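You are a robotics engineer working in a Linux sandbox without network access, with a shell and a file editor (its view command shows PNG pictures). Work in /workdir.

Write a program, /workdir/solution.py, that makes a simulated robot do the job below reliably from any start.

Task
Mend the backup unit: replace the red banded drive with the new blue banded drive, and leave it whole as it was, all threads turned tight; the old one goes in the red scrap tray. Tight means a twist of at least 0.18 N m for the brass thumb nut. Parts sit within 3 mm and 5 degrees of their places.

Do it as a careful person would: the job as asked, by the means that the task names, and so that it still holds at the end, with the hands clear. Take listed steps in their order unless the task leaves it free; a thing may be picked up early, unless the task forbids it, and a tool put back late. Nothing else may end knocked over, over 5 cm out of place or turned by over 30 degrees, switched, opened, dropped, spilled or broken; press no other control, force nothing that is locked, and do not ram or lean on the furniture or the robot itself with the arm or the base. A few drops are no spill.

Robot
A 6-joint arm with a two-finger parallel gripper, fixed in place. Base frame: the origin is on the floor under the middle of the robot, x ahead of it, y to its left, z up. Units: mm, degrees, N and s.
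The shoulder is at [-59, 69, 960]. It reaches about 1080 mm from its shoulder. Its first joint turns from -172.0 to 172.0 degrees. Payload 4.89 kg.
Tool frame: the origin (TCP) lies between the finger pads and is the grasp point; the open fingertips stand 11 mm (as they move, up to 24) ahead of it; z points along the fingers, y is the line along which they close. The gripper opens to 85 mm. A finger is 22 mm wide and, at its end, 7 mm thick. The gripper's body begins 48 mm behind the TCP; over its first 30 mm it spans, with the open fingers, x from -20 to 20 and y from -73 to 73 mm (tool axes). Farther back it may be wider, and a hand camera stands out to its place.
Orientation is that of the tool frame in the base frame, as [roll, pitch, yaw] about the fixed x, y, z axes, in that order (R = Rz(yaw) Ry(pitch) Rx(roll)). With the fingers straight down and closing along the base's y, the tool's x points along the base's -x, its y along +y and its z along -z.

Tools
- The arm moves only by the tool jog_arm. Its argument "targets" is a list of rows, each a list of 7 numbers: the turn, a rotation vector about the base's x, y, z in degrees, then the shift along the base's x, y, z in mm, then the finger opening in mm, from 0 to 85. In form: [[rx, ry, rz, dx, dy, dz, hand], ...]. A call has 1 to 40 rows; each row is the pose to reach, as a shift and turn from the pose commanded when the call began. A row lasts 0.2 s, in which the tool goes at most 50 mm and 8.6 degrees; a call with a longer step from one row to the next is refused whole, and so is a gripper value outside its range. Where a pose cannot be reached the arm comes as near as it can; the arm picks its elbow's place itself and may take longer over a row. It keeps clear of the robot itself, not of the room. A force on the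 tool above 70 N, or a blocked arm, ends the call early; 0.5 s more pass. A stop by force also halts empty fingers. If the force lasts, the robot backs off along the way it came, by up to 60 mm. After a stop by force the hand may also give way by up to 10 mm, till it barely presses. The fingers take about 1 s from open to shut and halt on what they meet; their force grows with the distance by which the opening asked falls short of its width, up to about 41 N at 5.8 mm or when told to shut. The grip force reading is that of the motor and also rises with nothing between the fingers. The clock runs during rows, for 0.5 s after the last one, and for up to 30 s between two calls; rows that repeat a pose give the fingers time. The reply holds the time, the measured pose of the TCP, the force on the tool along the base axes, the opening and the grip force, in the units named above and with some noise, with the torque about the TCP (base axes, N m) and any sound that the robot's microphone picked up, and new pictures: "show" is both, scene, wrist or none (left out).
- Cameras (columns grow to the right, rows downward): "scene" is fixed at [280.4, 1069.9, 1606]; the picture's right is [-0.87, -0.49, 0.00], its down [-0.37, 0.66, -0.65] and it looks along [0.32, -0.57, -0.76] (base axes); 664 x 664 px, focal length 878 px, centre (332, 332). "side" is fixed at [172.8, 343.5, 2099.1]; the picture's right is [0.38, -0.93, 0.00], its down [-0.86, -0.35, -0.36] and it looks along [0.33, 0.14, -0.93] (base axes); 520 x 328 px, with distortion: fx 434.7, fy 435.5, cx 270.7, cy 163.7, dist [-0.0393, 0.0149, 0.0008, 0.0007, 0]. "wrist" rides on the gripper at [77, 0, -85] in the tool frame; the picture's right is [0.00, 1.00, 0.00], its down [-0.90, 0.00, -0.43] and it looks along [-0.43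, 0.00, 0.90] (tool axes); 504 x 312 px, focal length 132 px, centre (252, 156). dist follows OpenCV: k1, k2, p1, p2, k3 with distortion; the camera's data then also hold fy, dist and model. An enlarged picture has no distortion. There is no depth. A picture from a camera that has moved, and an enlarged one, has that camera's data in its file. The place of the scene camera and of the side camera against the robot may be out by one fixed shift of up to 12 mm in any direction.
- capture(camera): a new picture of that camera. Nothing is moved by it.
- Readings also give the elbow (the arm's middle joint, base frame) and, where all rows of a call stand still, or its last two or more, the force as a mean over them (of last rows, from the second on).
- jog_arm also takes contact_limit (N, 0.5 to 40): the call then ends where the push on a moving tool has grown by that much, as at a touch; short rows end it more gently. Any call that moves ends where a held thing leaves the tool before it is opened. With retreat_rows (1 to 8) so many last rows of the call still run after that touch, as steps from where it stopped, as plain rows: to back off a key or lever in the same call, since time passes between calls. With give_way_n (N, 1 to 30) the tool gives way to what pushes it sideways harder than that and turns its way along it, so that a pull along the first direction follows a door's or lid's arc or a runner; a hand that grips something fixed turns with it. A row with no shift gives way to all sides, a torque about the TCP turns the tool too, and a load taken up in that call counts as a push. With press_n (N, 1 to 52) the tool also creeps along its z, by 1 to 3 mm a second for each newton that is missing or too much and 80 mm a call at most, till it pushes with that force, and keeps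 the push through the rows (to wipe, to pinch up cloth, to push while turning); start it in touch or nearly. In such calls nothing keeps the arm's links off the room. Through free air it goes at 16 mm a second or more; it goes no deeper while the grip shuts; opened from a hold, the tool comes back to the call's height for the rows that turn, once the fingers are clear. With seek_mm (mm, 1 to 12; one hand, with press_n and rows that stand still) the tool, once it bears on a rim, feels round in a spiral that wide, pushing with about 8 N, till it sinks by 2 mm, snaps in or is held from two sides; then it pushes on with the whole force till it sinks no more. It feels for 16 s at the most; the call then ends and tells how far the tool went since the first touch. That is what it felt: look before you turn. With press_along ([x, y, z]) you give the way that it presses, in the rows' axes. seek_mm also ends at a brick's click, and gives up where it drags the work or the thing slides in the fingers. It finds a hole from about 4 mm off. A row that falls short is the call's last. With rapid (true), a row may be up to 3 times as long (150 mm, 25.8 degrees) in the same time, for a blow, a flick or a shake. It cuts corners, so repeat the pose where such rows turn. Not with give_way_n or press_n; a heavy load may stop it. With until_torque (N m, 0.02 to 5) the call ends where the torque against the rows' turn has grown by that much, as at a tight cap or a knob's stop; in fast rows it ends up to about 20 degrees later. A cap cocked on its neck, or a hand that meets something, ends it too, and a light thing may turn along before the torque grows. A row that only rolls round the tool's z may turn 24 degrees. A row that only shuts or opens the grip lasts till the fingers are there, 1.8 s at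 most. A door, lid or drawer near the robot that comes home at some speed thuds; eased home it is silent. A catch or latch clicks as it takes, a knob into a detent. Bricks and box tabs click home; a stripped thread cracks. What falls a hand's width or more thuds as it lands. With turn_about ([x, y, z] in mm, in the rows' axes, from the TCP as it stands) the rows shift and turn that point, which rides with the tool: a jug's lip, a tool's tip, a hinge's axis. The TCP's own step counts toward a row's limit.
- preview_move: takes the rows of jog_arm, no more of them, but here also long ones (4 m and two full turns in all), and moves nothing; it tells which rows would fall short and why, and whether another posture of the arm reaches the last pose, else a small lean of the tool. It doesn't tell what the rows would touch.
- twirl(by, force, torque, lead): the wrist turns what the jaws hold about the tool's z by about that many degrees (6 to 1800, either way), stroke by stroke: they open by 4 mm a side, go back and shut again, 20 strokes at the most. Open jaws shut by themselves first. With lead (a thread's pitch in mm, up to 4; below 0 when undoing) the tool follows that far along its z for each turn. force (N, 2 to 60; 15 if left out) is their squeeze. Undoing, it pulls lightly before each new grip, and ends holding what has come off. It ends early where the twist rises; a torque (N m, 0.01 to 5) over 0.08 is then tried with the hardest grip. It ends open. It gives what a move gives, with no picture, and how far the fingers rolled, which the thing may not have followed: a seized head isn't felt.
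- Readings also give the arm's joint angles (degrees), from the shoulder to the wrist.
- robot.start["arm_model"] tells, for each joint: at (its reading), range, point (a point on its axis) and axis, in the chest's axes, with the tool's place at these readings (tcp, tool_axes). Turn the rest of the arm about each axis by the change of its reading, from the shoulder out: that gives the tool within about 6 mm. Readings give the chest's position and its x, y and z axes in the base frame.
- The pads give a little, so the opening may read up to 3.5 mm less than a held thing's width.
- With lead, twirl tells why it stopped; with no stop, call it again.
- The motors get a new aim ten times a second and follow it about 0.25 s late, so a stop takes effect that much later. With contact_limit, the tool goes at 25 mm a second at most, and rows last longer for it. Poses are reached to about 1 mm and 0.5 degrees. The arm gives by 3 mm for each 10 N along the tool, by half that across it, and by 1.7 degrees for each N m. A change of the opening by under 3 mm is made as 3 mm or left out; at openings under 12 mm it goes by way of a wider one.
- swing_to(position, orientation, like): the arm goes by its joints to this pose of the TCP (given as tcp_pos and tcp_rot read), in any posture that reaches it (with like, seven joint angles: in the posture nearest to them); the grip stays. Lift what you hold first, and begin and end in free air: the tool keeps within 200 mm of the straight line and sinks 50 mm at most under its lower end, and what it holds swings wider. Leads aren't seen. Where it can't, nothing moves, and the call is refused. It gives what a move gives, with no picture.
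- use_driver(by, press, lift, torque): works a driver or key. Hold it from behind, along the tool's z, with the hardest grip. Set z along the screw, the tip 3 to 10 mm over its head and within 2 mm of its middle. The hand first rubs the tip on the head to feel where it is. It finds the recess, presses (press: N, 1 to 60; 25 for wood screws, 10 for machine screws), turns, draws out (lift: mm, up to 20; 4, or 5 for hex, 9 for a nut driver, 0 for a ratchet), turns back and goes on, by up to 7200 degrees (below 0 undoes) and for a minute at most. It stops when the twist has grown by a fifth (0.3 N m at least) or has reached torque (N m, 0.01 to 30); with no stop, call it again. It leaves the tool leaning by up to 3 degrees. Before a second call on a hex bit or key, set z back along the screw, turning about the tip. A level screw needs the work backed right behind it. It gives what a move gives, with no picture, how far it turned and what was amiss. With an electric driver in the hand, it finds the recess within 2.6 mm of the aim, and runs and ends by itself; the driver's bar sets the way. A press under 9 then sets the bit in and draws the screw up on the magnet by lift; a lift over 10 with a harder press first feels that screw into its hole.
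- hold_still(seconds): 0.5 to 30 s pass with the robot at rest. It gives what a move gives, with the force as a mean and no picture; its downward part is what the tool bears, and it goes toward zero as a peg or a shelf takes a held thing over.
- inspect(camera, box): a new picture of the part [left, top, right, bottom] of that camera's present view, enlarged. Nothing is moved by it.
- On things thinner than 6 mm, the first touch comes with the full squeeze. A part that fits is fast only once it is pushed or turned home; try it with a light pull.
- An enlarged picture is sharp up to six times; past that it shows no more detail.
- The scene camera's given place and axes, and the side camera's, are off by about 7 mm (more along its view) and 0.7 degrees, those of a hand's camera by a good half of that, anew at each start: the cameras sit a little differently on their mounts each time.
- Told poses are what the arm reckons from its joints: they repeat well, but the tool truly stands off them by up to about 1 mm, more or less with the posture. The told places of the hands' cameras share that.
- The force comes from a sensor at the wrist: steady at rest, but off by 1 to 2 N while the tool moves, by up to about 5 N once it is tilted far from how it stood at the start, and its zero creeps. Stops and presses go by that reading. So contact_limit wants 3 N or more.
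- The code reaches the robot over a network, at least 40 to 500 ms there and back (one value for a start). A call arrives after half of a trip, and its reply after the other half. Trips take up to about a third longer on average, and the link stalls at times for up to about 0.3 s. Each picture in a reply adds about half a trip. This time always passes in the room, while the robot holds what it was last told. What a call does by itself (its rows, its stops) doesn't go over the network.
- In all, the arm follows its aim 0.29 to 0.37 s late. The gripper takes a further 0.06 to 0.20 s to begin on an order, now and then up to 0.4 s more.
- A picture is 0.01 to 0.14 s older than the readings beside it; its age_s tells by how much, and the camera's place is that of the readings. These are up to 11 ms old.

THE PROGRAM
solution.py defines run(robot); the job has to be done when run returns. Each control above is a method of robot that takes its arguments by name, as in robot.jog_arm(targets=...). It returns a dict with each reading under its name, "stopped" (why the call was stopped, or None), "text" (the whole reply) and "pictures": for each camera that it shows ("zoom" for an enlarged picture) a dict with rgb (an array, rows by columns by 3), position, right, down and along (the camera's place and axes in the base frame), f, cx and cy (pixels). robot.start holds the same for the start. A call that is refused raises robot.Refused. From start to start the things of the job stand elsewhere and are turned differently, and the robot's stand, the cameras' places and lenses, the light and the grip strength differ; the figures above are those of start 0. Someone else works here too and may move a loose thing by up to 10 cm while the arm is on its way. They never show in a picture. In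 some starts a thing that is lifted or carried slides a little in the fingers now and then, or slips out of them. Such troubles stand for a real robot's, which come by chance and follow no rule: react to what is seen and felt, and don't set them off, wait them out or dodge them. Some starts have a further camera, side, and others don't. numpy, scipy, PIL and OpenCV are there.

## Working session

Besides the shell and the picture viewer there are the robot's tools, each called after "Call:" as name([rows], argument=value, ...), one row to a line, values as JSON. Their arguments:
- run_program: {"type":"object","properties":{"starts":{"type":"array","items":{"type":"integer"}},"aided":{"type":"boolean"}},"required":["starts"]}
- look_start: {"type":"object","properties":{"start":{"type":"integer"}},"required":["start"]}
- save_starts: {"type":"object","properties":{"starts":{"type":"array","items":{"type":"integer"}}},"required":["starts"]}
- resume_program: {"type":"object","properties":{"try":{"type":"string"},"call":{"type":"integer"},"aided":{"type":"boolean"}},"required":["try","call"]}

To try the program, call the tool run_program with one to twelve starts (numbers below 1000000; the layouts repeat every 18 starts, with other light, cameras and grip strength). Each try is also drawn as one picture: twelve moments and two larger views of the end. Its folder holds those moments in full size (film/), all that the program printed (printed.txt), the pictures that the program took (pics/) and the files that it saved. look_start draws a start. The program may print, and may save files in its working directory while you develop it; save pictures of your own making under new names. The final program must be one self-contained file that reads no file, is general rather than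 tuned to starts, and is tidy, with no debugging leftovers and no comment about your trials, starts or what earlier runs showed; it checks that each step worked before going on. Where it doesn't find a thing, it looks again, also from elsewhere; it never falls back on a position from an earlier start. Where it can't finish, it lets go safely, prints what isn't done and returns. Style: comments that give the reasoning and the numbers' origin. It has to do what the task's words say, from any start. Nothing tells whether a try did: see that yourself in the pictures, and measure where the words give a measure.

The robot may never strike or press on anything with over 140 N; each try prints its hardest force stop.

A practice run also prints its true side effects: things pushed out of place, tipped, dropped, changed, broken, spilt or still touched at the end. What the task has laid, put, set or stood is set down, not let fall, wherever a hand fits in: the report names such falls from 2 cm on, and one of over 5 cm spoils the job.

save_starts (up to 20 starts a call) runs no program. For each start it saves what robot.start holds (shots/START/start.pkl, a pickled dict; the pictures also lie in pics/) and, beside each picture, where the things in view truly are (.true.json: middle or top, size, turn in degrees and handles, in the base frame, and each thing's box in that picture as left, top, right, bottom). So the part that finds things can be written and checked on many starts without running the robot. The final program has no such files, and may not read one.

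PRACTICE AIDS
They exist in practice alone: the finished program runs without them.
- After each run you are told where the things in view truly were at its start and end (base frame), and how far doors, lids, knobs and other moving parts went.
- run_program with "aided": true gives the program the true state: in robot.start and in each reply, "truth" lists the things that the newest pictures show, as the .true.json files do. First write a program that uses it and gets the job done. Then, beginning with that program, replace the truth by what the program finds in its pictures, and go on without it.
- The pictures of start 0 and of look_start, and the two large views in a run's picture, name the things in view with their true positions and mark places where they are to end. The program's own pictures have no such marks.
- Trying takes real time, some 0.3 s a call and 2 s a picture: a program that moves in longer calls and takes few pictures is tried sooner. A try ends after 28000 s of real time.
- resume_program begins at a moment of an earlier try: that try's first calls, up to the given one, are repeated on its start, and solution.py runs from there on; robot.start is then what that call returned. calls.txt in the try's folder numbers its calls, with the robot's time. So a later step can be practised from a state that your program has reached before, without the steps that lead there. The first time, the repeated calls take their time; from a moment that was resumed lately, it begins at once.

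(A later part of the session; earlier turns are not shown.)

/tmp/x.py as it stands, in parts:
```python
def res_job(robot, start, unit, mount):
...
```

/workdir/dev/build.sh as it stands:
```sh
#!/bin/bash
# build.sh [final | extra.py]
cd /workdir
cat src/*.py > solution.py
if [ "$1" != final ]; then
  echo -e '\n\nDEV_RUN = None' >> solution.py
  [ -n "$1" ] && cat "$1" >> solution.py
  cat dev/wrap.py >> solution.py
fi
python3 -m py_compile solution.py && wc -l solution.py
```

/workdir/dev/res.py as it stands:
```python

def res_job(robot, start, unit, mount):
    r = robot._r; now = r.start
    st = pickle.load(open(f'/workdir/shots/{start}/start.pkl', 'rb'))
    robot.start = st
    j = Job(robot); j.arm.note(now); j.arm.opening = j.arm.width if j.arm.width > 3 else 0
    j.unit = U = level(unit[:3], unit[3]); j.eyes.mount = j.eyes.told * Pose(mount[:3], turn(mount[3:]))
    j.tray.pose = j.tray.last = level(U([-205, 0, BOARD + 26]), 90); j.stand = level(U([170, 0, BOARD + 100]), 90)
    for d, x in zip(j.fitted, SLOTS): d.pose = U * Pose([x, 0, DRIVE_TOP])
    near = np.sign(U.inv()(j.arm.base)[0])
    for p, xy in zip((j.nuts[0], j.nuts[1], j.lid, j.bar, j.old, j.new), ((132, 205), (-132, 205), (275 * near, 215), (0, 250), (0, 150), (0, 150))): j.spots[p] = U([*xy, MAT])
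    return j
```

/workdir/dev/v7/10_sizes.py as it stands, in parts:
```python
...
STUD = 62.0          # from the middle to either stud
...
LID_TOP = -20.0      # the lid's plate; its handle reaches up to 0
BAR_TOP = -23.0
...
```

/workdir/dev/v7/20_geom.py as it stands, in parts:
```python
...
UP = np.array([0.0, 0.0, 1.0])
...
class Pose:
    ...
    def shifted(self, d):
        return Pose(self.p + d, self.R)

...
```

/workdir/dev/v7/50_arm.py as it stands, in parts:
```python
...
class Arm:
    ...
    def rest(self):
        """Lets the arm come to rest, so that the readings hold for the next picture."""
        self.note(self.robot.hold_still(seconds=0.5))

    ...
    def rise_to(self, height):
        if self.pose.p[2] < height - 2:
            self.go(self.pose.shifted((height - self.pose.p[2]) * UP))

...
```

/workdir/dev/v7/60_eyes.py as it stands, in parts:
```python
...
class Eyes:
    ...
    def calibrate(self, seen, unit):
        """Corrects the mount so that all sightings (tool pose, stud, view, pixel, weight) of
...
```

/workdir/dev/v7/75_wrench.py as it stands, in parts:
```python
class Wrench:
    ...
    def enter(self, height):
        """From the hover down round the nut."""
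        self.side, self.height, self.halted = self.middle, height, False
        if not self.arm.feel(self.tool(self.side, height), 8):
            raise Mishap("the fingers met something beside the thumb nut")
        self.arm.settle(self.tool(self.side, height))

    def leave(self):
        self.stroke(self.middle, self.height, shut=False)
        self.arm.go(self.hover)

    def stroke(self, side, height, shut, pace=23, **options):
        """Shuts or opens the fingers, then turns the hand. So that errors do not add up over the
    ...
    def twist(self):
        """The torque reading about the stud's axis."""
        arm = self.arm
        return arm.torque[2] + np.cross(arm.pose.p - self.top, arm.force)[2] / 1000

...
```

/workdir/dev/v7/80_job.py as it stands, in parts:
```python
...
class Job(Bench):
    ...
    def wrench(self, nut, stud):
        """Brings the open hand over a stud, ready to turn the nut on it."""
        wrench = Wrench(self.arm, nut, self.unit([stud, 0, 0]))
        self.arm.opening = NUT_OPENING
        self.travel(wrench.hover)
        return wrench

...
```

Call:
run_program(starts=[217,218,219,220,222,225,227,228,229,230,231,232])

```text
start 217: the program ran to its end; ended at 870 s after 393 calls; force stops 0; side effects: none; picture: runs/038_start217/film.png
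truly, at the start (base frame, mm): silver unit lid middle [515.0, 654.0, 859.0], turned -90.0 degrees; blue banded drive middle [515.0, 824.0, 800.0], turned -90.0 degrees; brass thumb nut middle [515.0, 716.0, 883.0], turned -90.0 degrees; brass thumb nut middle [515.0, 592.0, 883.0], turned -90.0 degrees; red scrap tray top [515.0, 449.0, 754.0], turned 90.0 degrees; mini computer middle [545.0, 11.0, 770.0], turned -90.0 degrees; teal staff t-shirt middle [711.0, 217.0, 796.0], its own corners (two of the hem, then the upper outer ends) [[622.0, 243.0, 746.0], [670.0, 224.0, 745.0], [614.0, 157.0, 759.0], [643.0, 167.0, 745.0]], the middle of its top edge [749.0, 220.0, 840.0], 10% lying open; white plug middle [402.0, 96.0, 744.0], turned 0.0 degrees; white washing tub middle [712.0, 217.0, 780.0], turned -90.0 degrees; black plug middle [350.0, 96.0, 745.0], turned 0.0 degrees; test console middle [545.0, -201.0, 796.0], turned -90.0 degrees; blue plug middle [298.0, 98.0, 746.0], turned 0.0 degrees
truly, at the end (base frame, mm): silver unit lid middle [515.0, 654.0, 859.0], turned -90.0 degrees; blue banded drive middle [515.0, 654.0, 810.0], turned -90.0 degrees; brass thumb nut middle [514.0, 716.0, 883.0], turned 16.0 degrees; brass thumb nut middle [515.0, 592.0, 883.0], turned 21.0 degrees; red banded drive middle [515.0, 449.0, 759.0], turned -68.0 degrees; red scrap tray top [515.0, 449.0, 754.0], turned 90.0 degrees; backup unit middle [515.0, 654.0, 817.0], turned -90.0 degrees; repair parts board middle [570.0, 654.0, 760.0], turned -90.0 degrees; red scrap tray middle [515.0, 449.0, 763.0], turned -90.0 degrees; backup unit leaflet middle [850.0, 606.0, 873.0], turned -89.0 degrees
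The drive is replaced, the unit is closed and both nuts are tight.

start 218: the program ran to its end; ended at 826 s after 391 calls; force stops 0; side effects: none; picture: runs/038_start218/film.png
truly, at the start (base frame, mm): silver unit lid middle [515.0, 654.0, 859.0], turned -90.0 degrees; blue banded drive middle [515.0, 824.0, 800.0], turned -90.0 degrees; brass thumb nut middle [515.0, 716.0, 883.0], turned -90.0 degrees; brass thumb nut middle [515.0, 592.0, 883.0], turned -90.0 degrees; red scrap tray top [515.0, 449.0, 754.0], turned 90.0 degrees; teal staff t-shirt middle [711.0, 217.0, 796.0], its own corners (two of the hem, then the upper outer ends) [[622.0, 243.0, 746.0], [670.0, 224.0, 745.0], [614.0, 157.0, 759.0], [643.0, 167.0, 745.0]], the middle of its top edge [749.0, 220.0, 840.0], 10% lying open; white washing tub middle [712.0, 217.0, 780.0], turned -90.0 degrees; mini computer middle [545.0, 11.0, 770.0], turned -90.0 degrees; white plug middle [402.0, 96.0, 744.0], turned 0.0 degrees
truly, at the end (base frame, mm): silver unit lid middle [515.0, 655.0, 859.0], turned -90.0 degrees; blue banded drive middle [515.0, 654.0, 810.0], turned -90.0 degrees; brass thumb nut middle [515.0, 716.0, 883.0], turned 18.0 degrees; brass thumb nut middle [515.0, 592.0, 883.0], turned 21.0 degrees; red banded drive middle [515.0, 450.0, 759.0], turned -68.0 degrees; red scrap tray top [515.0, 449.0, 754.0], turned 90.0 degrees; backup unit middle [515.0, 654.0, 817.0], turned -90.0 degrees; repair parts board middle [570.0, 654.0, 760.0], turned -90.0 degrees; red scrap tray middle [515.0, 449.0, 763.0], turned -90.0 degrees; backup unit leaflet middle [846.0, 779.0, 873.0], turned -91.0 degrees
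The drive is replaced, the unit is closed and both nuts are tight.

start 219: the program ran to its end; ended at 875 s after 399 calls; force stops 0; side effects: none; picture: runs/038_start219/film.png
truly, at the start (base frame, mm): silver unit lid middle [515.0, 604.0, 859.0], turned -90.0 degrees; blue banded drive middle [515.0, 774.0, 800.0], turned -90.0 degrees; brass thumb nut middle [515.0, 666.0, 883.0], turned -90.0 degrees; brass thumb nut middle [515.0, 542.0, 883.0], turned -90.0 degrees; red scrap tray top [515.0, 399.0, 754.0], turned 90.0 degrees; red scrap tray middle [515.0, 399.0, 763.0], turned -90.0 degrees; backup unit middle [515.0, 604.0, 817.0], turned -90.0 degrees
truly, at the end (base frame, mm): silver unit lid middle [515.0, 605.0, 859.0], turned -90.0 degrees; blue banded drive middle [515.0, 604.0, 810.0], turned -90.0 degrees; brass thumb nut middle [515.0, 666.0, 883.0], turned 14.0 degrees; brass thumb nut middle [514.0, 542.0, 883.0], turned 15.0 degrees; red banded drive middle [514.0, 401.0, 759.0], turned -67.0 degrees; red scrap tray top [515.0, 399.0, 754.0], turned 90.0 degrees; backup unit middle [515.0, 604.0, 817.0], turned -90.0 degrees; repair parts board middle [570.0, 604.0, 760.0], turned -90.0 degrees; red scrap tray middle [515.0, 399.0, 763.0], turned -90.0 degrees; backup unit leaflet middle [846.0, 512.0, 873.0], turned -92.0 degrees
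The drive is replaced, the unit is closed and both nuts are tight.

start 220: the program ran to its end; ended at 1169 s after 425 calls; force stops 0; side effects: none; picture: runs/038_start220/film.png
truly, at the start (base frame, mm): silver unit lid middle [565.0, 704.0, 859.0], turned -90.0 degrees; blue banded drive middle [565.0, 874.0, 800.0], turned -90.0 degrees; brass thumb nut middle [565.0, 766.0, 883.0], turned -90.0 degrees; brass thumb nut middle [565.0, 642.0, 883.0], turned -90.0 degrees; red scrap tray top [565.0, 499.0, 754.0], turned 90.0 degrees; white plug middle [452.0, 146.0, 744.0], turned 0.0 degrees; black plug middle [400.0, 146.0, 745.0], turned 0.0 degrees; blue plug middle [348.0, 148.0, 746.0], turned 0.0 degrees; mini computer middle [595.0, 61.0, 770.0], turned -90.0 degrees; teal staff t-shirt middle [761.0, 266.0, 796.0], its own corners (two of the hem, then the upper outer ends) [[672.0, 292.0, 746.0], [721.0, 274.0, 745.0], [664.0, 207.0, 759.0], [693.0, 217.0, 745.0]], the middle of its top edge [799.0, 269.0, 840.0], 10% lying open; red scrap tray middle [565.0, 499.0, 763.0], turned -90.0 degrees; red plug middle [296.0, 146.0, 745.0], turned 0.0 degrees; white washing tub middle [762.0, 267.0, 780.0], turned -90.0 degrees
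truly, at the end (base frame, mm): silver unit lid middle [565.0, 704.0, 858.0], turned -90.0 degrees; blue banded drive middle [565.0, 704.0, 810.0], turned -90.0 degrees; brass thumb nut middle [565.0, 766.0, 883.0], turned -31.0 degrees; brass thumb nut middle [565.0, 642.0, 883.0], turned 16.0 degrees; red banded drive middle [564.0, 498.0, 759.0], turned 114.0 degrees; red scrap tray top [565.0, 499.0, 754.0], turned 90.0 degrees; backup unit middle [565.0, 704.0, 817.0], turned -90.0 degrees; repair parts board middle [620.0, 704.0, 760.0], turned -90.0 degrees; red scrap tray middle [565.0, 499.0, 763.0], turned -90.0 degrees; backup unit leaflet middle [899.0, 722.0, 873.0], turned -85.0 degrees
The drive is replaced, the unit is closed and both nuts are tight.

start 222: the program ran to its end; ended at 801 s after 416 calls; force stops 0; side effects: none; picture: runs/038_start222/film.png
truly, at the start (base frame, mm): silver unit lid middle [515.0, 654.0, 859.0], turned -90.0 degrees; blue banded drive middle [515.0, 824.0, 800.0], turned -90.0 degrees; brass thumb nut middle [515.0, 716.0, 883.0], turned -90.0 degrees; brass thumb nut middle [515.0, 592.0, 883.0], turned -90.0 degrees; red scrap tray top [515.0, 449.0, 754.0], turned 90.0 degrees
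truly, at the end (base frame, mm): silver unit lid middle [516.0, 654.0, 858.0], turned -90.0 degrees; blue banded drive middle [515.0, 654.0, 810.0], turned -90.0 degrees; brass thumb nut middle [515.0, 716.0, 883.0], turned 12.0 degrees; brass thumb nut middle [515.0, 592.0, 883.0], turned 14.0 degrees; red banded drive middle [514.0, 450.0, 759.0], turned -67.0 degrees; red scrap tray top [515.0, 449.0, 754.0], turned 90.0 degrees; backup unit middle [515.0, 654.0, 817.0], turned -90.0 degrees; repair parts board middle [570.0, 654.0, 760.0], turned -90.0 degrees; backup unit leaflet middle [824.0, 721.0, 873.0], turned -90.0 degrees; red scrap tray middle [515.0, 449.0, 763.0], turned -90.0 degrees
Trying again: the clamp bar is not where it was.
The drive is replaced, the unit is closed and both nuts are tight.

start 225: the program ran to its end; ended at 791 s after 391 calls; force stops 0; side effects: none; picture: runs/038_start225/film.png
truly, at the start (base frame, mm): silver unit lid middle [565.0, 654.0, 859.0], turned -90.0 degrees; blue banded drive middle [565.0, 824.0, 800.0], turned -90.0 degrees; brass thumb nut middle [565.0, 716.0, 883.0], turned -90.0 degrees; brass thumb nut middle [565.0, 592.0, 883.0], turned -90.0 degrees; red scrap tray top [565.0, 449.0, 754.0], turned 90.0 degrees
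truly, at the end (base frame, mm): silver unit lid middle [564.0, 654.0, 858.0], turned -90.0 degrees; blue banded drive middle [565.0, 654.0, 810.0], turned -90.0 degrees; brass thumb nut middle [565.0, 716.0, 883.0], turned 16.0 degrees; brass thumb nut middle [564.0, 592.0, 883.0], turned 15.0 degrees; red banded drive middle [564.0, 450.0, 759.0], turned -67.0 degrees; red scrap tray top [565.0, 449.0, 754.0], turned 90.0 degrees; backup unit middle [565.0, 654.0, 817.0], turned -90.0 degrees; repair parts board middle [620.0, 654.0, 760.0], turned -90.0 degrees; red scrap tray middle [565.0, 449.0, 763.0], turned -90.0 degrees; backup unit leaflet middle [900.0, 648.0, 873.0], turned -85.0 degrees
The drive is replaced, the unit is closed and both nuts are tight.

start 227: the program ran to its end; ended at 884 s after 390 calls; force stops 0; side effects: none; picture: runs/038_start227/film.png
truly, at the start (base frame, mm): silver unit lid middle [565.0, 554.0, 859.0], turned -90.0 degrees; blue banded drive middle [565.0, 724.0, 800.0], turned -90.0 degrees; brass thumb nut middle [565.0, 616.0, 883.0], turned -90.0 degrees; brass thumb nut middle [565.0, 492.0, 883.0], turned -90.0 degrees; red scrap tray top [565.0, 349.0, 754.0], turned 90.0 degrees; red scrap tray middle [565.0, 349.0, 763.0], turned -90.0 degrees; teal staff t-shirt middle [761.0, 116.0, 796.0], its own corners (two of the hem, then the upper outer ends) [[672.0, 142.0, 746.0], [721.0, 124.0, 745.0], [664.0, 57.0, 759.0], [693.0, 67.0, 745.0]], the middle of its top edge [799.0, 119.0, 840.0], 10% lying open; white plug middle [452.0, -4.0, 744.0], turned 0.0 degrees; black plug middle [400.0, -4.0, 745.0], turned 0.0 degrees; white washing tub middle [762.0, 117.0, 780.0], turned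 -90.0 degrees
truly, at the end (base frame, mm): silver unit lid middle [565.0, 554.0, 858.0], turned -90.0 degrees; blue banded drive middle [565.0, 554.0, 810.0], turned -90.0 degrees; brass thumb nut middle [565.0, 616.0, 883.0], turned 16.0 degrees; brass thumb nut middle [565.0, 492.0, 883.0], turned 17.0 degrees; red banded drive middle [565.0, 349.0, 759.0], turned -67.0 degrees; red scrap tray top [565.0, 349.0, 754.0], turned 90.0 degrees; backup unit middle [565.0, 554.0, 817.0], turned -90.0 degrees; repair parts board middle [620.0, 554.0, 760.0], turned -90.0 degrees; red scrap tray middle [565.0, 349.0, 763.0], turned -90.0 degrees; backup unit leaflet middle [890.0, 587.0, 873.0], turned -85.0 degrees
The drive is replaced, the unit is closed and both nuts are tight.

start 228: the program ran to its end; ended at 960 s after 423 calls; force stops 0; side effects: none; picture: runs/038_start228/film.png
truly, at the start (base frame, mm): silver unit lid middle [515.0, 704.0, 859.0], turned -90.0 degrees; blue banded drive middle [515.0, 874.0, 800.0], turned -90.0 degrees; brass thumb nut middle [515.0, 766.0, 883.0], turned -90.0 degrees; brass thumb nut middle [515.0, 642.0, 883.0], turned -90.0 degrees; red scrap tray top [515.0, 499.0, 754.0], turned 90.0 degrees; teal staff t-shirt middle [711.0, 266.0, 796.0], its own corners (two of the hem, then the upper outer ends) [[622.0, 292.0, 746.0], [671.0, 274.0, 745.0], [614.0, 207.0, 759.0], [643.0, 217.0, 745.0]], the middle of its top edge [749.0, 269.0, 840.0], 10% lying open; white washing tub middle [712.0, 267.0, 780.0], turned -90.0 degrees; red scrap tray middle [515.0, 499.0, 763.0], turned -90.0 degrees; mini computer middle [545.0, 61.0, 770.0], turned -90.0 degrees; white plug middle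 [402.0, 146.0, 744.0], turned 0.0 degrees; black plug middle [350.0, 146.0, 745.0], turned 0.0 degrees; blue plug middle [298.0, 148.0, 746.0], turned 0.0 degrees
truly, at the end (base frame, mm): silver unit lid middle [515.0, 704.0, 859.0], turned -90.0 degrees; blue banded drive middle [515.0, 704.0, 810.0], turned -90.0 degrees; brass thumb nut middle [514.0, 766.0, 883.0], turned 105.0 degrees; brass thumb nut middle [515.0, 642.0, 883.0], turned 16.0 degrees; red banded drive middle [515.0, 498.0, 759.0], turned -66.0 degrees; red scrap tray top [515.0, 499.0, 754.0], turned 90.0 degrees; backup unit middle [515.0, 704.0, 817.0], turned -90.0 degrees; repair parts board middle [571.0, 704.0, 760.0], turned -90.0 degrees; red scrap tray middle [515.0, 499.0, 763.0], turned -90.0 degrees; backup unit leaflet middle [835.0, 827.0, 873.0], turned -88.0 degrees
The drive is replaced, the unit is closed and both nuts are tight.

start 229: the program ran to its end; ended at 944 s after 387 calls; force stops 0; side effects: none; picture: runs/038_start229/film.png
truly, at the start (base frame, mm): silver unit lid middle [515.0, 604.0, 859.0], turned -90.0 degrees; blue banded drive middle [515.0, 774.0, 800.0], turned -90.0 degrees; brass thumb nut middle [515.0, 666.0, 883.0], turned -90.0 degrees; brass thumb nut middle [515.0, 542.0, 883.0], turned -90.0 degrees; red scrap tray top [515.0, 399.0, 754.0], turned 90.0 degrees; mini computer middle [545.0, -39.0, 770.0], turned -90.0 degrees; teal staff t-shirt middle [711.0, 167.0, 796.0], its own corners (two of the hem, then the upper outer ends) [[622.0, 193.0, 746.0], [670.0, 174.0, 745.0], [614.0, 107.0, 759.0], [643.0, 117.0, 745.0]], the middle of its top edge [749.0, 170.0, 840.0], 10% lying open; white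 washing tub middle [712.0, 167.0, 780.0], turned -90.0 degrees; white plug middle [402.0, 46.0, 744.0], turned 0.0 degrees; black plug middle [350.0, 46.0, 745.0], turned 0.0 degrees
truly, at the end (base frame, mm): silver unit lid middle [515.0, 605.0, 859.0], turned -90.0 degrees; blue banded drive middle [515.0, 604.0, 810.0], turned -90.0 degrees; brass thumb nut middle [515.0, 666.0, 883.0], turned 17.0 degrees; brass thumb nut middle [515.0, 542.0, 883.0], turned 15.0 degrees; red banded drive middle [515.0, 399.0, 759.0], turned -67.0 degrees; red scrap tray top [515.0, 399.0, 754.0], turned 90.0 degrees; backup unit middle [515.0, 604.0, 817.0], turned -90.0 degrees; repair parts board middle [570.0, 604.0, 760.0], turned -90.0 degrees; red scrap tray middle [515.0, 399.0, 763.0], turned -90.0 degrees; backup unit leaflet middle [868.0, 560.0, 873.0], turned -93.0 degrees
The drive is replaced, the unit is closed and both nuts are tight.

start 230: the program ran to its end; ended at 902 s after 408 calls; force stops 0; side effects: none; picture: runs/038_start230/film.png
truly, at the start (base frame, mm): silver unit lid middle [565.0, 604.0, 859.0], turned -90.0 degrees; blue banded drive middle [565.0, 774.0, 800.0], turned -90.0 degrees; brass thumb nut middle [565.0, 666.0, 883.0], turned -90.0 degrees; brass thumb nut middle [565.0, 542.0, 883.0], turned -90.0 degrees; red scrap tray top [565.0, 399.0, 754.0], turned 90.0 degrees; backup unit middle [565.0, 604.0, 817.0], turned -90.0 degrees; red scrap tray middle [565.0, 399.0, 763.0], turned -90.0 degrees; repair parts board middle [620.0, 604.0, 760.0], turned -90.0 degrees
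truly, at the end (base frame, mm): silver unit lid middle [565.0, 605.0, 858.0], turned -90.0 degrees; blue banded drive middle [565.0, 604.0, 810.0], turned -90.0 degrees; brass thumb nut middle [565.0, 666.0, 883.0], turned 12.0 degrees; brass thumb nut middle [565.0, 542.0, 883.0], turned 19.0 degrees; red banded drive middle [566.0, 399.0, 759.0], turned -69.0 degrees; red scrap tray top [565.0, 399.0, 754.0], turned 90.0 degrees; backup unit middle [565.0, 604.0, 817.0], turned -90.0 degrees; repair parts board middle [620.0, 604.0, 760.0], turned -90.0 degrees; red scrap tray middle [565.0, 399.0, 763.0], turned -90.0 degrees; backup unit leaflet middle [882.0, 587.0, 873.0], turned -85.0 degrees
Trying again: the thumb nut is not where it was.
The drive is replaced, the unit is closed and both nuts are tight.

start 231: the program ran to its end; ended at 988 s after 432 calls; force stops 0; side effects: none; picture: runs/038_start231/film.png
truly, at the start (base frame, mm): silver unit lid middle [615.0, 654.0, 859.0], turned -90.0 degrees; blue banded drive middle [615.0, 824.0, 800.0], turned -90.0 degrees; brass thumb nut middle [615.0, 716.0, 883.0], turned -90.0 degrees; brass thumb nut middle [615.0, 592.0, 883.0], turned -90.0 degrees; red scrap tray top [615.0, 449.0, 754.0], turned 90.0 degrees
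truly, at the end (base frame, mm): silver unit lid middle [615.0, 654.0, 858.0], turned -90.0 degrees; blue banded drive middle [615.0, 654.0, 810.0], turned -90.0 degrees; brass thumb nut middle [615.0, 716.0, 883.0], turned -166.0 degrees; brass thumb nut middle [615.0, 592.0, 883.0], turned 20.0 degrees; red banded drive middle [615.0, 448.0, 759.0], turned -67.0 degrees; red scrap tray top [615.0, 449.0, 754.0], turned 90.0 degrees; backup unit middle [615.0, 654.0, 817.0], turned -90.0 degrees; repair parts board middle [670.0, 654.0, 760.0], turned -90.0 degrees; red scrap tray middle [615.0, 449.0, 763.0], turned -90.0 degrees; backup unit leaflet middle [962.0, 703.0, 873.0], turned -88.0 degrees
Trying again: the clamp bar is not where it was.
The drive is replaced, the unit is closed and both nuts are tight.

start 232: the program ran to its end; ended at 950 s after 415 calls; force stops 0; side effects: none; picture: runs/038_start232/film.png
truly, at the start (base frame, mm): silver unit lid middle [615.0, 654.0, 859.0], turned -90.0 degrees; blue banded drive middle [615.0, 824.0, 800.0], turned -90.0 degrees; brass thumb nut middle [615.0, 716.0, 883.0], turned -90.0 degrees; brass thumb nut middle [615.0, 592.0, 883.0], turned -90.0 degrees; red scrap tray top [615.0, 449.0, 754.0], turned 90.0 degrees
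truly, at the end (base frame, mm): silver unit lid middle [615.0, 655.0, 859.0], turned -90.0 degrees; blue banded drive middle [615.0, 654.0, 810.0], turned -89.0 degrees; brass thumb nut middle [614.0, 716.0, 883.0], turned -165.0 degrees; brass thumb nut middle [615.0, 592.0, 883.0], turned 19.0 degrees; red banded drive middle [615.0, 445.0, 759.0], turned -66.0 degrees; red scrap tray top [615.0, 449.0, 754.0], turned 90.0 degrees; backup unit middle [615.0, 654.0, 817.0], turned -90.0 degrees; repair parts board middle [670.0, 654.0, 760.0], turned -90.0 degrees; red scrap tray middle [615.0, 449.0, 763.0], turned -90.0 degrees; backup unit leaflet middle [943.0, 605.0, 873.0], turned -89.0 degrees
The drive is replaced, the unit is closed and both nuts are tight.
```

```bash
cd /workdir; cat > /tmp/y.py <<'E'
def t(robot):
    j = res_job(robot, 231, (615, 654, 893, 90), (0, 0, 0, 0, 0, 0))
    r = robot._r; arm = j.arm
    arm.opening = 85; arm.rise_to(1000)
    j.calibrate(); U = j.unit
    j.lid.pose, j.bar.pose = U.shifted(LID_TOP*UP), U.shifted(BAR_TOP*UP)
    def yaw(stud):
        rep = r.capture(camera='wrist')
        ts = [t for t in rep['truth'] if 'nut' in t['name'] and abs(t['centre'][1]-U([stud,0,0])[1])<10]
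        return ts[0]['yaw'] if ts else None
    for nut, stud in zip(j.nuts, (STUD, -STUD)):
        w = j.wrench(nut, stud); w.enter(1.0)
        w.stroke(w.middle - 10, w.height, shut=False); print('stud', stud, 'lean', w.lean, 'left at', yaw(stud))
        w.stroke(w.side + 40, w.height, shut=True, pace=8)
        w.stroke(w.side, w.height, shut=False); arm.rest(); rest = w.twist(); out = []
        for k in range(15):
            w.stroke(w.side - 4, w.height, shut=True); now = w.twist() - rest
            out.append('%s:%.2f' % (yaw(stud), now))
        w.stroke(w.side, w.height, shut=False); arm.rest()
        print(' '.join(out), 'open %.2f' % (w.twist() - rest))
        w.leave()
DEV_RUN = t
E
cat dev/res.py /tmp/y.py > /tmp/x.py; dev/build.sh /tmp/x.py
```

```text
2056 solution.py
```

Call:
save_starts(starts=[231])

```text
shots/231: start.pkl, pics/000_scene.true.json, pics/000_wrist.true.json, pics/000_side.true.json
```

Call:
resume_program(try="038_start231", call=432, aided=true)

```text
start 231: the program ran to its end; ended at 1100 s after 116 calls; force stops 0; side effects: none; picture: runs/040_start231/film.png
truly, at the start (base frame, mm): silver unit lid middle [615.0, 654.0, 859.0], turned -90.0 degrees; blue banded drive middle [615.0, 824.0, 800.0], turned -90.0 degrees; brass thumb nut middle [615.0, 716.0, 883.0], turned -90.0 degrees; brass thumb nut middle [615.0, 592.0, 883.0], turned -90.0 degrees; red scrap tray top [615.0, 449.0, 754.0], turned 90.0 degrees
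truly, at the end (base frame, mm): silver unit lid middle [615.0, 654.0, 858.0], turned -90.0 degrees; blue banded drive middle [615.0, 654.0, 810.0], turned -90.0 degrees; brass thumb nut middle [615.0, 716.0, 883.0], turned -170.0 degrees; brass thumb nut middle [615.0, 592.0, 883.0], turned 15.0 degrees; red banded drive middle [615.0, 448.0, 759.0], turned -67.0 degrees; red scrap tray top [615.0, 449.0, 754.0], turned 90.0 degrees; backup unit middle [615.0, 654.0, 817.0], turned -90.0 degrees; repair parts board middle [670.0, 654.0, 760.0], turned -90.0 degrees; red scrap tray middle [615.0, 449.0, 763.0], turned -90.0 degrees; backup unit leaflet middle [962.0, 703.0, 873.0], turned -88.0 degrees; teal staff t-shirt middle [811.0, 216.0, 796.0], its own corners (two of the hem, then the upper outer ends) [[722.0, 242.0, 746.0], [771.0, 224.0, 745.0], [714.0, 157.0, 759.0], [743.0, 167.0, 745.0]], the middle of its top edge [849.0, 219.0, 840.0], 10% lying open
stud 62.0 lean -20 left at -166.0
-147.0:0.15 -151.0:0.17 -155.0:0.26 -158.0:0.28 -161.0:0.38 -164.0:0.42 -167.0:0.44 -168.0:0.42 -169.0:0.32 -169.0:0.25 -169.0:0.21 -169.0:0.14 -169.0:-0.00 -169.0:0.27 -170.0:0.38 open -0.04
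stud -62.0 lean 0 left at 20.0
48.0:0.07 44.0:0.08 40.0:0.08 36.0:0.17 32.0:0.20 29.0:0.28 25.0:0.30 22.0:0.37 19.0:0.42 17.0:0.46 16.0:0.36 16.0:0.30 16.0:0.24 15.0:0.19 15.0:0.08 open 0.01
```

```bash
cd /workdir; dev/build.sh final; cmp solution.py dev/final_038.py && cmp solution.py runs/038_start231/solution.py && echo same
```

```text
1917 solution.py
same
```

Call:
run_program(starts=[234,237,238,239,241,242,243,244,246,249,250,251])

```text
start 234: the program ran to its end; ended at 936 s after 405 calls; force stops 0; side effects: none; picture: runs/041_start234/film.png
truly, at the start (base frame, mm): silver unit lid middle [615.0, 604.0, 859.0], turned -90.0 degrees; blue banded drive middle [615.0, 774.0, 800.0], turned -90.0 degrees; brass thumb nut middle [615.0, 666.0, 883.0], turned -90.0 degrees; brass thumb nut middle [615.0, 542.0, 883.0], turned -90.0 degrees; red scrap tray top [615.0, 399.0, 754.0], turned 90.0 degrees; blue plug middle [398.0, 48.0, 746.0], turned 0.0 degrees; black plug middle [450.0, 46.0, 745.0], turned 0.0 degrees; red plug middle [346.0, 46.0, 745.0], turned 0.0 degrees; white plug middle [502.0, 46.0, 744.0], turned 0.0 degrees
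truly, at the end (base frame, mm): silver unit lid middle [615.0, 604.0, 859.0], turned -90.0 degrees; blue banded drive middle [615.0, 604.0, 810.0], turned -90.0 degrees; brass thumb nut middle [615.0, 666.0, 883.0], turned 15.0 degrees; brass thumb nut middle [615.0, 542.0, 883.0], turned 18.0 degrees; red banded drive middle [615.0, 399.0, 759.0], turned -68.0 degrees; red scrap tray top [615.0, 399.0, 754.0], turned 90.0 degrees; backup unit middle [615.0, 604.0, 817.0], turned -90.0 degrees; repair parts board middle [670.0, 604.0, 760.0], turned -90.0 degrees; red scrap tray middle [615.0, 399.0, 763.0], turned -90.0 degrees; backup unit leaflet middle [943.0, 535.0, 873.0], turned -81.0 degrees
Trying again: the clamp bar is not where it was.
The drive is replaced, the unit is closed and both nuts are tight.

start 237: the program ran to its end; ended at 906 s after 473 calls; force stops 0; side effects: none; picture: runs/041_start237/film.png
truly, at the start (base frame, mm): silver unit lid middle [515.0, 604.0, 859.0], turned -90.0 degrees; blue banded drive middle [515.0, 774.0, 800.0], turned -90.0 degrees; brass thumb nut middle [515.0, 666.0, 883.0], turned -90.0 degrees; brass thumb nut middle [515.0, 542.0, 883.0], turned -90.0 degrees; red scrap tray top [515.0, 399.0, 754.0], turned 90.0 degrees; teal staff t-shirt middle [711.0, 167.0, 796.0], its own corners (two of the hem, then the upper outer ends) [[622.0, 193.0, 746.0], [670.0, 174.0, 745.0], [614.0, 107.0, 759.0], [643.0, 117.0, 745.0]], the middle of its top edge [749.0, 170.0, 840.0], 10% lying open; white washing tub middle [712.0, 167.0, 780.0], turned -90.0 degrees; mini computer middle [545.0, -39.0, 770.0], turned -90.0 degrees; white plug middle [402.0, 46.0, 744.0], turned 0.0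 degrees; black plug middle [350.0, 46.0, 745.0], turned 0.0 degrees; red scrap tray middle [515.0, 399.0, 763.0], turned -90.0 degrees; blue plug middle [298.0, 48.0, 746.0], turned 0.0 degrees; red plug middle [246.0, 46.0, 745.0], turned 0.0 degrees
truly, at the end (base frame, mm): silver unit lid middle [515.0, 605.0, 858.0], turned -90.0 degrees; blue banded drive middle [515.0, 604.0, 810.0], turned -90.0 degrees; brass thumb nut middle [515.0, 666.0, 883.0], turned 13.0 degrees; brass thumb nut middle [515.0, 542.0, 883.0], turned 15.0 degrees; red banded drive middle [515.0, 398.0, 759.0], turned -67.0 degrees; red scrap tray top [515.0, 399.0, 754.0], turned 90.0 degrees; backup unit middle [515.0, 604.0, 817.0], turned -90.0 degrees; repair parts board middle [570.0, 604.0, 760.0], turned -90.0 degrees; red scrap tray middle [515.0, 399.0, 763.0], turned -90.0 degrees; backup unit leaflet middle [846.0, 512.0, 873.0], turned -92.0 degrees
Trying again: the red banded drive slipped out of the fingers.
Trying again: the open hand could not get at the red banded drive.
Trying again: the thumb nut slipped out of the fingers.
The drive is replaced, the unit is closed and both nuts are tight.

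start 238: the program ran to its end; ended at 955 s after 426 calls; force stops 0; side effects: none; picture: runs/041_start238/film.png
truly, at the start (base frame, mm): silver unit lid middle [565.0, 704.0, 859.0], turned -90.0 degrees; blue banded drive middle [565.0, 874.0, 800.0], turned -90.0 degrees; brass thumb nut middle [565.0, 766.0, 883.0], turned -90.0 degrees; brass thumb nut middle [565.0, 642.0, 883.0], turned -90.0 degrees; red scrap tray top [565.0, 499.0, 754.0], turned 90.0 degrees; red plug middle [296.0, 146.0, 745.0], turned 0.0 degrees; blue plug middle [348.0, 148.0, 746.0], turned 0.0 degrees; black plug middle [400.0, 146.0, 745.0], turned 0.0 degrees
truly, at the end (base frame, mm): silver unit lid middle [565.0, 704.0, 859.0], turned -90.0 degrees; blue banded drive middle [565.0, 704.0, 810.0], turned -90.0 degrees; brass thumb nut middle [565.0, 766.0, 883.0], turned -27.0 degrees; brass thumb nut middle [565.0, 642.0, 883.0], turned 17.0 degrees; red banded drive middle [565.0, 499.0, 759.0], turned 113.0 degrees; red scrap tray top [565.0, 499.0, 754.0], turned 90.0 degrees; backup unit middle [565.0, 704.0, 817.0], turned -90.0 degrees; repair parts board middle [620.0, 704.0, 760.0], turned -90.0 degrees; red scrap tray middle [565.0, 499.0, 763.0], turned -90.0 degrees; backup unit leaflet middle [899.0, 722.0, 873.0], turned -85.0 degrees
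The drive is replaced, the unit is closed and both nuts are tight.

start 239: the program ran to its end; ended at 829 s after 395 calls; force stops 0; side effects: none; picture: runs/041_start239/film.png
truly, at the start (base frame, mm): silver unit lid middle [515.0, 654.0, 859.0], turned -90.0 degrees; blue banded drive middle [515.0, 824.0, 800.0], turned -90.0 degrees; brass thumb nut middle [515.0, 716.0, 883.0], turned -90.0 degrees; brass thumb nut middle [515.0, 592.0, 883.0], turned -90.0 degrees; red scrap tray top [515.0, 449.0, 754.0], turned 90.0 degrees; white plug middle [402.0, 96.0, 744.0], turned 0.0 degrees; black plug middle [350.0, 96.0, 745.0], turned 0.0 degrees; blue plug middle [298.0, 98.0, 746.0], turned 0.0 degrees; red plug middle [246.0, 96.0, 745.0], turned 0.0 degrees; mini computer middle [545.0, 11.0, 770.0], turned -90.0 degrees
truly, at the end (base frame, mm): silver unit lid middle [515.0, 654.0, 859.0], turned -90.0 degrees; blue banded drive middle [515.0, 654.0, 810.0], turned -90.0 degrees; brass thumb nut middle [515.0, 716.0, 883.0], turned 18.0 degrees; brass thumb nut middle [515.0, 592.0, 883.0], turned 14.0 degrees; red banded drive middle [516.0, 450.0, 759.0], turned -69.0 degrees; red scrap tray top [515.0, 449.0, 754.0], turned 90.0 degrees; backup unit middle [515.0, 654.0, 817.0], turned -90.0 degrees; repair parts board middle [570.0, 654.0, 760.0], turned -90.0 degrees; red scrap tray middle [515.0, 449.0, 763.0], turned -90.0 degrees; backup unit leaflet middle [833.0, 580.0, 873.0], turned -96.0 degrees
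The drive is replaced, the unit is closed and both nuts are tight.

start 241: the program ran to its end; ended at 823 s after 392 calls; force stops 0; side effects: none; picture: runs/041_start241/film.png
truly, at the start (base frame, mm): silver unit lid middle [515.0, 654.0, 859.0], turned -90.0 degrees; blue banded drive middle [515.0, 824.0, 800.0], turned -90.0 degrees; brass thumb nut middle [515.0, 716.0, 883.0], turned -90.0 degrees; brass thumb nut middle [515.0, 592.0, 883.0], turned -90.0 degrees; red scrap tray top [515.0, 449.0, 754.0], turned 90.0 degrees
truly, at the end (base frame, mm): silver unit lid middle [515.0, 655.0, 858.0], turned -90.0 degrees; blue banded drive middle [515.0, 654.0, 810.0], turned -90.0 degrees; brass thumb nut middle [515.0, 716.0, 883.0], turned 13.0 degrees; brass thumb nut middle [515.0, 592.0, 883.0], turned 9.0 degrees; red banded drive middle [516.0, 450.0, 759.0], turned -68.0 degrees; red scrap tray top [515.0, 449.0, 754.0], turned 90.0 degrees; backup unit middle [515.0, 654.0, 817.0], turned -90.0 degrees; repair parts board middle [570.0, 654.0, 760.0], turned -90.0 degrees; red scrap tray middle [515.0, 449.0, 763.0], turned -90.0 degrees; backup unit leaflet middle [836.0, 648.0, 873.0], turned -97.0 degrees
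The drive is replaced, the unit is closed and both nuts are tight.

start 242: the program ran to its end; ended at 829 s after 419 calls; force stops 0; side effects: none; picture: runs/041_start242/film.png
truly, at the start (base frame, mm): silver unit lid middle [515.0, 654.0, 859.0], turned -90.0 degrees; blue banded drive middle [515.0, 824.0, 800.0], turned -90.0 degrees; brass thumb nut middle [515.0, 716.0, 883.0], turned -90.0 degrees; brass thumb nut middle [515.0, 592.0, 883.0], turned -90.0 degrees; red scrap tray top [515.0, 449.0, 754.0], turned 90.0 degrees; white plug middle [402.0, 96.0, 744.0], turned 0.0 degrees; mini computer middle [545.0, 11.0, 770.0], turned -90.0 degrees; black plug middle [350.0, 96.0, 745.0], turned 0.0 degrees; blue plug middle [298.0, 98.0, 746.0], turned 0.0 degrees; teal staff t-shirt middle [711.0, 216.0, 796.0], its own corners (two of the hem, then the upper outer ends) [[622.0, 242.0, 746.0], [671.0, 224.0, 745.0], [614.0, 157.0, 759.0], [643.0, 167.0, 745.0]], the middle of its top edge [749.0, 219.0, 840.0], 10% lying open; red plug middle [246.0, 96.0, 745.0], turned 0.0 degrees; white washing tub middle [712.0, 217.0, 780.0], turned -90.0 degrees
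truly, at the end (base frame, mm): silver unit lid middle [515.0, 654.0, 858.0], turned -90.0 degrees; blue banded drive middle [515.0, 654.0, 810.0], turned -90.0 degrees; brass thumb nut middle [515.0, 716.0, 883.0], turned 15.0 degrees; brass thumb nut middle [515.0, 592.0, 883.0], turned 11.0 degrees; red banded drive middle [516.0, 449.0, 759.0], turned -68.0 degrees; red scrap tray top [515.0, 449.0, 754.0], turned 90.0 degrees; backup unit middle [515.0, 654.0, 817.0], turned -90.0 degrees; repair parts board middle [570.0, 654.0, 760.0], turned -90.0 degrees; red scrap tray middle [515.0, 449.0, 763.0], turned -90.0 degrees; backup unit leaflet middle [835.0, 795.0, 873.0], turned -90.0 degrees
Trying again: the thumb nut is not where it was.
The drive is replaced, the unit is closed and both nuts are tight.

start 243: the program ran to its end; ended at 850 s after 391 calls; force stops 0; side effects: none; picture: runs/041_start243/film.png
truly, at the start (base frame, mm): silver unit lid middle [565.0, 654.0, 859.0], turned -90.0 degrees; blue banded drive middle [565.0, 824.0, 800.0], turned -90.0 degrees; brass thumb nut middle [565.0, 716.0, 883.0], turned -90.0 degrees; brass thumb nut middle [565.0, 592.0, 883.0], turned -90.0 degrees; red scrap tray top [565.0, 449.0, 754.0], turned 90.0 degrees; white plug middle [452.0, 96.0, 744.0], turned 0.0 degrees; mini computer middle [595.0, 11.0, 770.0], turned -90.0 degrees; black plug middle [400.0, 96.0, 745.0], turned 0.0 degrees; blue plug middle [348.0, 98.0, 746.0], turned 0.0 degrees; teal staff t-shirt middle [761.0, 216.0, 796.0], its own corners (two of the hem, then the upper outer ends) [[672.0, 242.0, 746.0], [721.0, 224.0, 745.0], [664.0, 157.0, 759.0], [693.0, 167.0, 745.0]], the middle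 of its top edge [799.0, 219.0, 840.0], 10% lying open; white washing tub middle [762.0, 217.0, 780.0], turned -90.0 degrees; red plug middle [296.0, 96.0, 745.0], turned 0.0 degrees; red scrap tray middle [565.0, 449.0, 763.0], turned -90.0 degrees
truly, at the end (base frame, mm): silver unit lid middle [565.0, 654.0, 858.0], turned -90.0 degrees; blue banded drive middle [565.0, 654.0, 810.0], turned -90.0 degrees; brass thumb nut middle [565.0, 716.0, 883.0], turned 16.0 degrees; brass thumb nut middle [565.0, 592.0, 883.0], turned 14.0 degrees; red banded drive middle [566.0, 450.0, 759.0], turned -69.0 degrees; red scrap tray top [565.0, 449.0, 754.0], turned 90.0 degrees; backup unit middle [565.0, 654.0, 817.0], turned -90.0 degrees; repair parts board middle [620.0, 654.0, 760.0], turned -90.0 degrees; red scrap tray middle [565.0, 449.0, 763.0], turned -90.0 degrees; backup unit leaflet middle [900.0, 648.0, 873.0], turned -85.0 degrees
The drive is replaced, the unit is closed and both nuts are tight.

start 244: the program ran to its end; ended at 819 s after 389 calls; force stops 0; side effects: none; picture: runs/041_start244/film.png
truly, at the start (base frame, mm): silver unit lid middle [515.0, 654.0, 859.0], turned -90.0 degrees; blue banded drive middle [515.0, 824.0, 800.0], turned -90.0 degrees; brass thumb nut middle [515.0, 716.0, 883.0], turned -90.0 degrees; brass thumb nut middle [515.0, 592.0, 883.0], turned -90.0 degrees; red scrap tray top [515.0, 449.0, 754.0], turned 90.0 degrees; mini computer middle [545.0, 11.0, 770.0], turned -90.0 degrees; teal staff t-shirt middle [711.0, 217.0, 796.0], its own corners (two of the hem, then the upper outer ends) [[622.0, 243.0, 746.0], [670.0, 224.0, 745.0], [614.0, 157.0, 759.0], [643.0, 167.0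, 745.0]], the middle of its top edge [749.0, 220.0, 840.0], 10% lying open; white plug middle [402.0, 96.0, 744.0], turned 0.0 degrees; white washing tub middle [712.0, 217.0, 780.0], turned -90.0 degrees; test console middle [545.0, -201.0, 796.0], turned -90.0 degrees; black plug middle [350.0, 96.0, 745.0], turned 0.0 degrees; blue plug middle [298.0, 98.0, 746.0], turned 0.0 degrees
truly, at the end (base frame, mm): silver unit lid middle [515.0, 655.0, 858.0], turned -90.0 degrees; blue banded drive middle [515.0, 654.0, 810.0], turned -90.0 degrees; brass thumb nut middle [515.0, 716.0, 883.0], turned 19.0 degrees; brass thumb nut middle [515.0, 592.0, 883.0], turned 15.0 degrees; red banded drive middle [514.0, 449.0, 759.0], turned -67.0 degrees; red scrap tray top [515.0, 449.0, 754.0], turned 90.0 degrees; backup unit middle [515.0, 654.0, 817.0], turned -90.0 degrees; repair parts board middle [570.0, 654.0, 760.0], turned -90.0 degrees; red scrap tray middle [515.0, 449.0, 763.0], turned -90.0 degrees; backup unit leaflet middle [862.0, 630.0, 873.0], turned -89.0 degrees
The drive is replaced, the unit is closed and both nuts are tight.

start 246: the program ran to its end; ended at 973 s after 438 calls; force stops 0; side effects: none; picture: runs/041_start246/film.png
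truly, at the start (base frame, mm): silver unit lid middle [515.0, 704.0, 859.0], turned -90.0 degrees; blue banded drive middle [515.0, 874.0, 800.0], turned -90.0 degrees; brass thumb nut middle [515.0, 766.0, 883.0], turned -90.0 degrees; brass thumb nut middle [515.0, 642.0, 883.0], turned -90.0 degrees; red scrap tray top [515.0, 499.0, 754.0], turned 90.0 degrees
truly, at the end (base frame, mm): silver unit lid middle [516.0, 704.0, 859.0], turned -90.0 degrees; blue banded drive middle [515.0, 705.0, 810.0], turned -90.0 degrees; brass thumb nut middle [515.0, 767.0, 883.0], turned 97.0 degrees; brass thumb nut middle [515.0, 643.0, 883.0], turned 15.0 degrees; red banded drive middle [516.0, 497.0, 759.0], turned -67.0 degrees; red scrap tray top [515.0, 499.0, 754.0], turned 90.0 degrees; backup unit middle [515.0, 705.0, 817.0], turned -90.0 degrees; repair parts board middle [570.0, 704.0, 760.0], turned -90.0 degrees; red scrap tray middle [515.0, 499.0, 763.0], turned -90.0 degrees; backup unit leaflet middle [835.0, 827.0, 873.0], turned -88.0 degrees
The drive is replaced, the unit is closed and both nuts are tight.

start 249: the program ran to its end; ended at 999 s after 415 calls; force stops 0; side effects: none; picture: runs/041_start249/film.png
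truly, at the start (base frame, mm): silver unit lid middle [615.0, 654.0, 859.0], turned -90.0 degrees; blue banded drive middle [615.0, 824.0, 800.0], turned -90.0 degrees; brass thumb nut middle [615.0, 716.0, 883.0], turned -90.0 degrees; brass thumb nut middle [615.0, 592.0, 883.0], turned -90.0 degrees; red scrap tray top [615.0, 449.0, 754.0], turned 90.0 degrees
truly, at the end (base frame, mm): silver unit lid middle [615.0, 654.0, 858.0], turned -90.0 degrees; blue banded drive middle [615.0, 654.0, 810.0], turned -90.0 degrees; brass thumb nut middle [614.0, 716.0, 883.0], turned -139.0 degrees; brass thumb nut middle [615.0, 592.0, 883.0], turned 18.0 degrees; red banded drive middle [614.0, 448.0, 759.0], turned -66.0 degrees; red scrap tray top [615.0, 448.0, 754.0], turned 90.0 degrees; backup unit middle [615.0, 654.0, 817.0], turned -90.0 degrees; repair parts board middle [670.0, 653.0, 760.0], turned -90.0 degrees; red scrap tray middle [615.0, 448.0, 763.0], turned -90.0 degrees; backup unit leaflet middle [962.0, 703.0, 873.0], turned -88.0 degrees
The drive is replaced, the unit is closed and both nuts are tight.

start 250: the program ran to its end; ended at 1066 s after 458 calls; force stops 0; side effects: none; picture: runs/041_start250/film.png
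truly, at the start (base frame, mm): silver unit lid middle [615.0, 654.0, 859.0], turned -90.0 degrees; blue banded drive middle [615.0, 824.0, 800.0], turned -90.0 degrees; brass thumb nut middle [615.0, 716.0, 883.0], turned -90.0 degrees; brass thumb nut middle [615.0, 592.0, 883.0], turned -90.0 degrees; red scrap tray top [615.0, 449.0, 754.0], turned 90.0 degrees
truly, at the end (base frame, mm): silver unit lid middle [615.0, 654.0, 858.0], turned -90.0 degrees; blue banded drive middle [615.0, 654.0, 810.0], turned -90.0 degrees; brass thumb nut middle [615.0, 716.0, 883.0], turned -167.0 degrees; brass thumb nut middle [615.0, 592.0, 883.0], turned 16.0 degrees; red banded drive middle [614.0, 450.0, 759.0], turned -113.0 degrees; red scrap tray top [615.0, 449.0, 754.0], turned 90.0 degrees; backup unit middle [615.0, 654.0, 817.0], turned -90.0 degrees; repair parts board middle [670.0, 654.0, 760.0], turned -90.0 degrees; red scrap tray middle [615.0, 449.0, 763.0], turned -90.0 degrees; backup unit leaflet middle [943.0, 605.0, 873.0], turned -89.0 degrees
Trying again: the red banded drive slipped out of the fingers.
Trying again: the open hand could not get at the red banded drive.
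The drive is replaced, the unit is closed and both nuts are tight.

start 251: the program ran to its end; ended at 1019 s after 558 calls; force stops 0; side effects: none; picture: runs/041_start251/film.png
truly, at the start (base frame, mm): silver unit lid middle [515.0, 654.0, 859.0], turned -90.0 degrees; blue banded drive middle [515.0, 824.0, 800.0], turned -90.0 degrees; brass thumb nut middle [515.0, 716.0, 883.0], turned -90.0 degrees; brass thumb nut middle [515.0, 592.0, 883.0], turned -90.0 degrees; red scrap tray top [515.0, 449.0, 754.0], turned 90.0 degrees; red scrap tray middle [515.0, 449.0, 763.0], turned -90.0 degrees; backup unit middle [515.0, 654.0, 817.0], turned -90.0 degrees
truly, at the end (base frame, mm): silver unit lid middle [515.0, 655.0, 859.0], turned -90.0 degrees; blue banded drive middle [515.0, 654.0, 810.0], turned -90.0 degrees; brass thumb nut middle [515.0, 716.0, 883.0], turned 15.0 degrees; brass thumb nut middle [515.0, 592.0, 883.0], turned 13.0 degrees; red banded drive middle [514.0, 450.0, 759.0], turned -67.0 degrees; red scrap tray top [515.0, 449.0, 754.0], turned 90.0 degrees; backup unit middle [515.0, 654.0, 817.0], turned -90.0 degrees; repair parts board middle [570.0, 654.0, 760.0], turned -90.0 degrees; red scrap tray middle [515.0, 449.0, 763.0], turned -90.0 degrees; backup unit leaflet middle [870.0, 645.0, 873.0], turned -89.0 degrees
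Trying again: the blue banded drive slipped out of the fingers.
The drive is replaced, the unit is closed and both nuts are tight.
```

```bash
cd /workdir; sed -i 's/res_job(robot, 231/res_job(robot, 249/; s/zip(j.nuts, (STUD, -STUD))/zip(j.nuts, (STUD,))/' /tmp/y.py; cat dev/res.py /tmp/y.py > /tmp/x.py; dev/build.sh /tmp/x.py
```

```text
2056 solution.py
```

Call:
save_starts(starts=[249])

```text
shots/249: start.pkl, pics/000_scene.true.json, pics/000_wrist.true.json, pics/000_side.true.json
```

Call:
resume_program(try="041_start249", call=415, aided=true)

```text
start 249: the program ran to its end; ended at 1086 s after 75 calls; force stops 0; side effects: none; picture: runs/043_start249/film.png
truly, at the start (base frame, mm): silver unit lid middle [615.0, 654.0, 859.0], turned -90.0 degrees; blue banded drive middle [615.0, 824.0, 800.0], turned -90.0 degrees; brass thumb nut middle [615.0, 716.0, 883.0], turned -90.0 degrees; brass thumb nut middle [615.0, 592.0, 883.0], turned -90.0 degrees; red scrap tray top [615.0, 449.0, 754.0], turned 90.0 degrees
truly, at the end (base frame, mm): silver unit lid middle [615.0, 654.0, 858.0], turned -90.0 degrees; blue banded drive middle [615.0, 654.0, 810.0], turned -90.0 degrees; brass thumb nut middle [614.0, 716.0, 883.0], turned -145.0 degrees; brass thumb nut middle [615.0, 592.0, 883.0], turned 18.0 degrees; red banded drive middle [614.0, 448.0, 759.0], turned -66.0 degrees; red scrap tray top [615.0, 448.0, 754.0], turned 90.0 degrees; backup unit middle [615.0, 654.0, 817.0], turned -90.0 degrees; repair parts board middle [670.0, 653.0, 760.0], turned -90.0 degrees; red scrap tray middle [615.0, 448.0, 763.0], turned -90.0 degrees; backup unit leaflet middle [962.0, 703.0, 873.0], turned -88.0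 degrees; yellow cloth middle [647.0, 1099.0, 758.0], its own corners [[560.0, 1155.0, 743.0], [596.0, 1090.0, 740.0], [692.0, 1003.0, 741.0], [651.0, 1150.0, 741.0]], 22% lying open
stud 62.0 lean -20 left at -139.0
-119.0:0.09 -123.0:0.15 -126.0:0.20 -130.0:0.26 -134.0:0.33 -136.0:0.41 -140.0:0.42 -142.0:0.51 -144.0:0.45 -144.0:0.44 -145.0:0.35 -145.0:0.28 -145.0:0.18 -145.0:0.08 -145.0:0.34 open 0.10
```

```bash
cd /workdir; dev/build.sh final; cmp solution.py runs/041_start249/solution.py && echo "final restored"
```

```text
1917 solution.py
final restored
```

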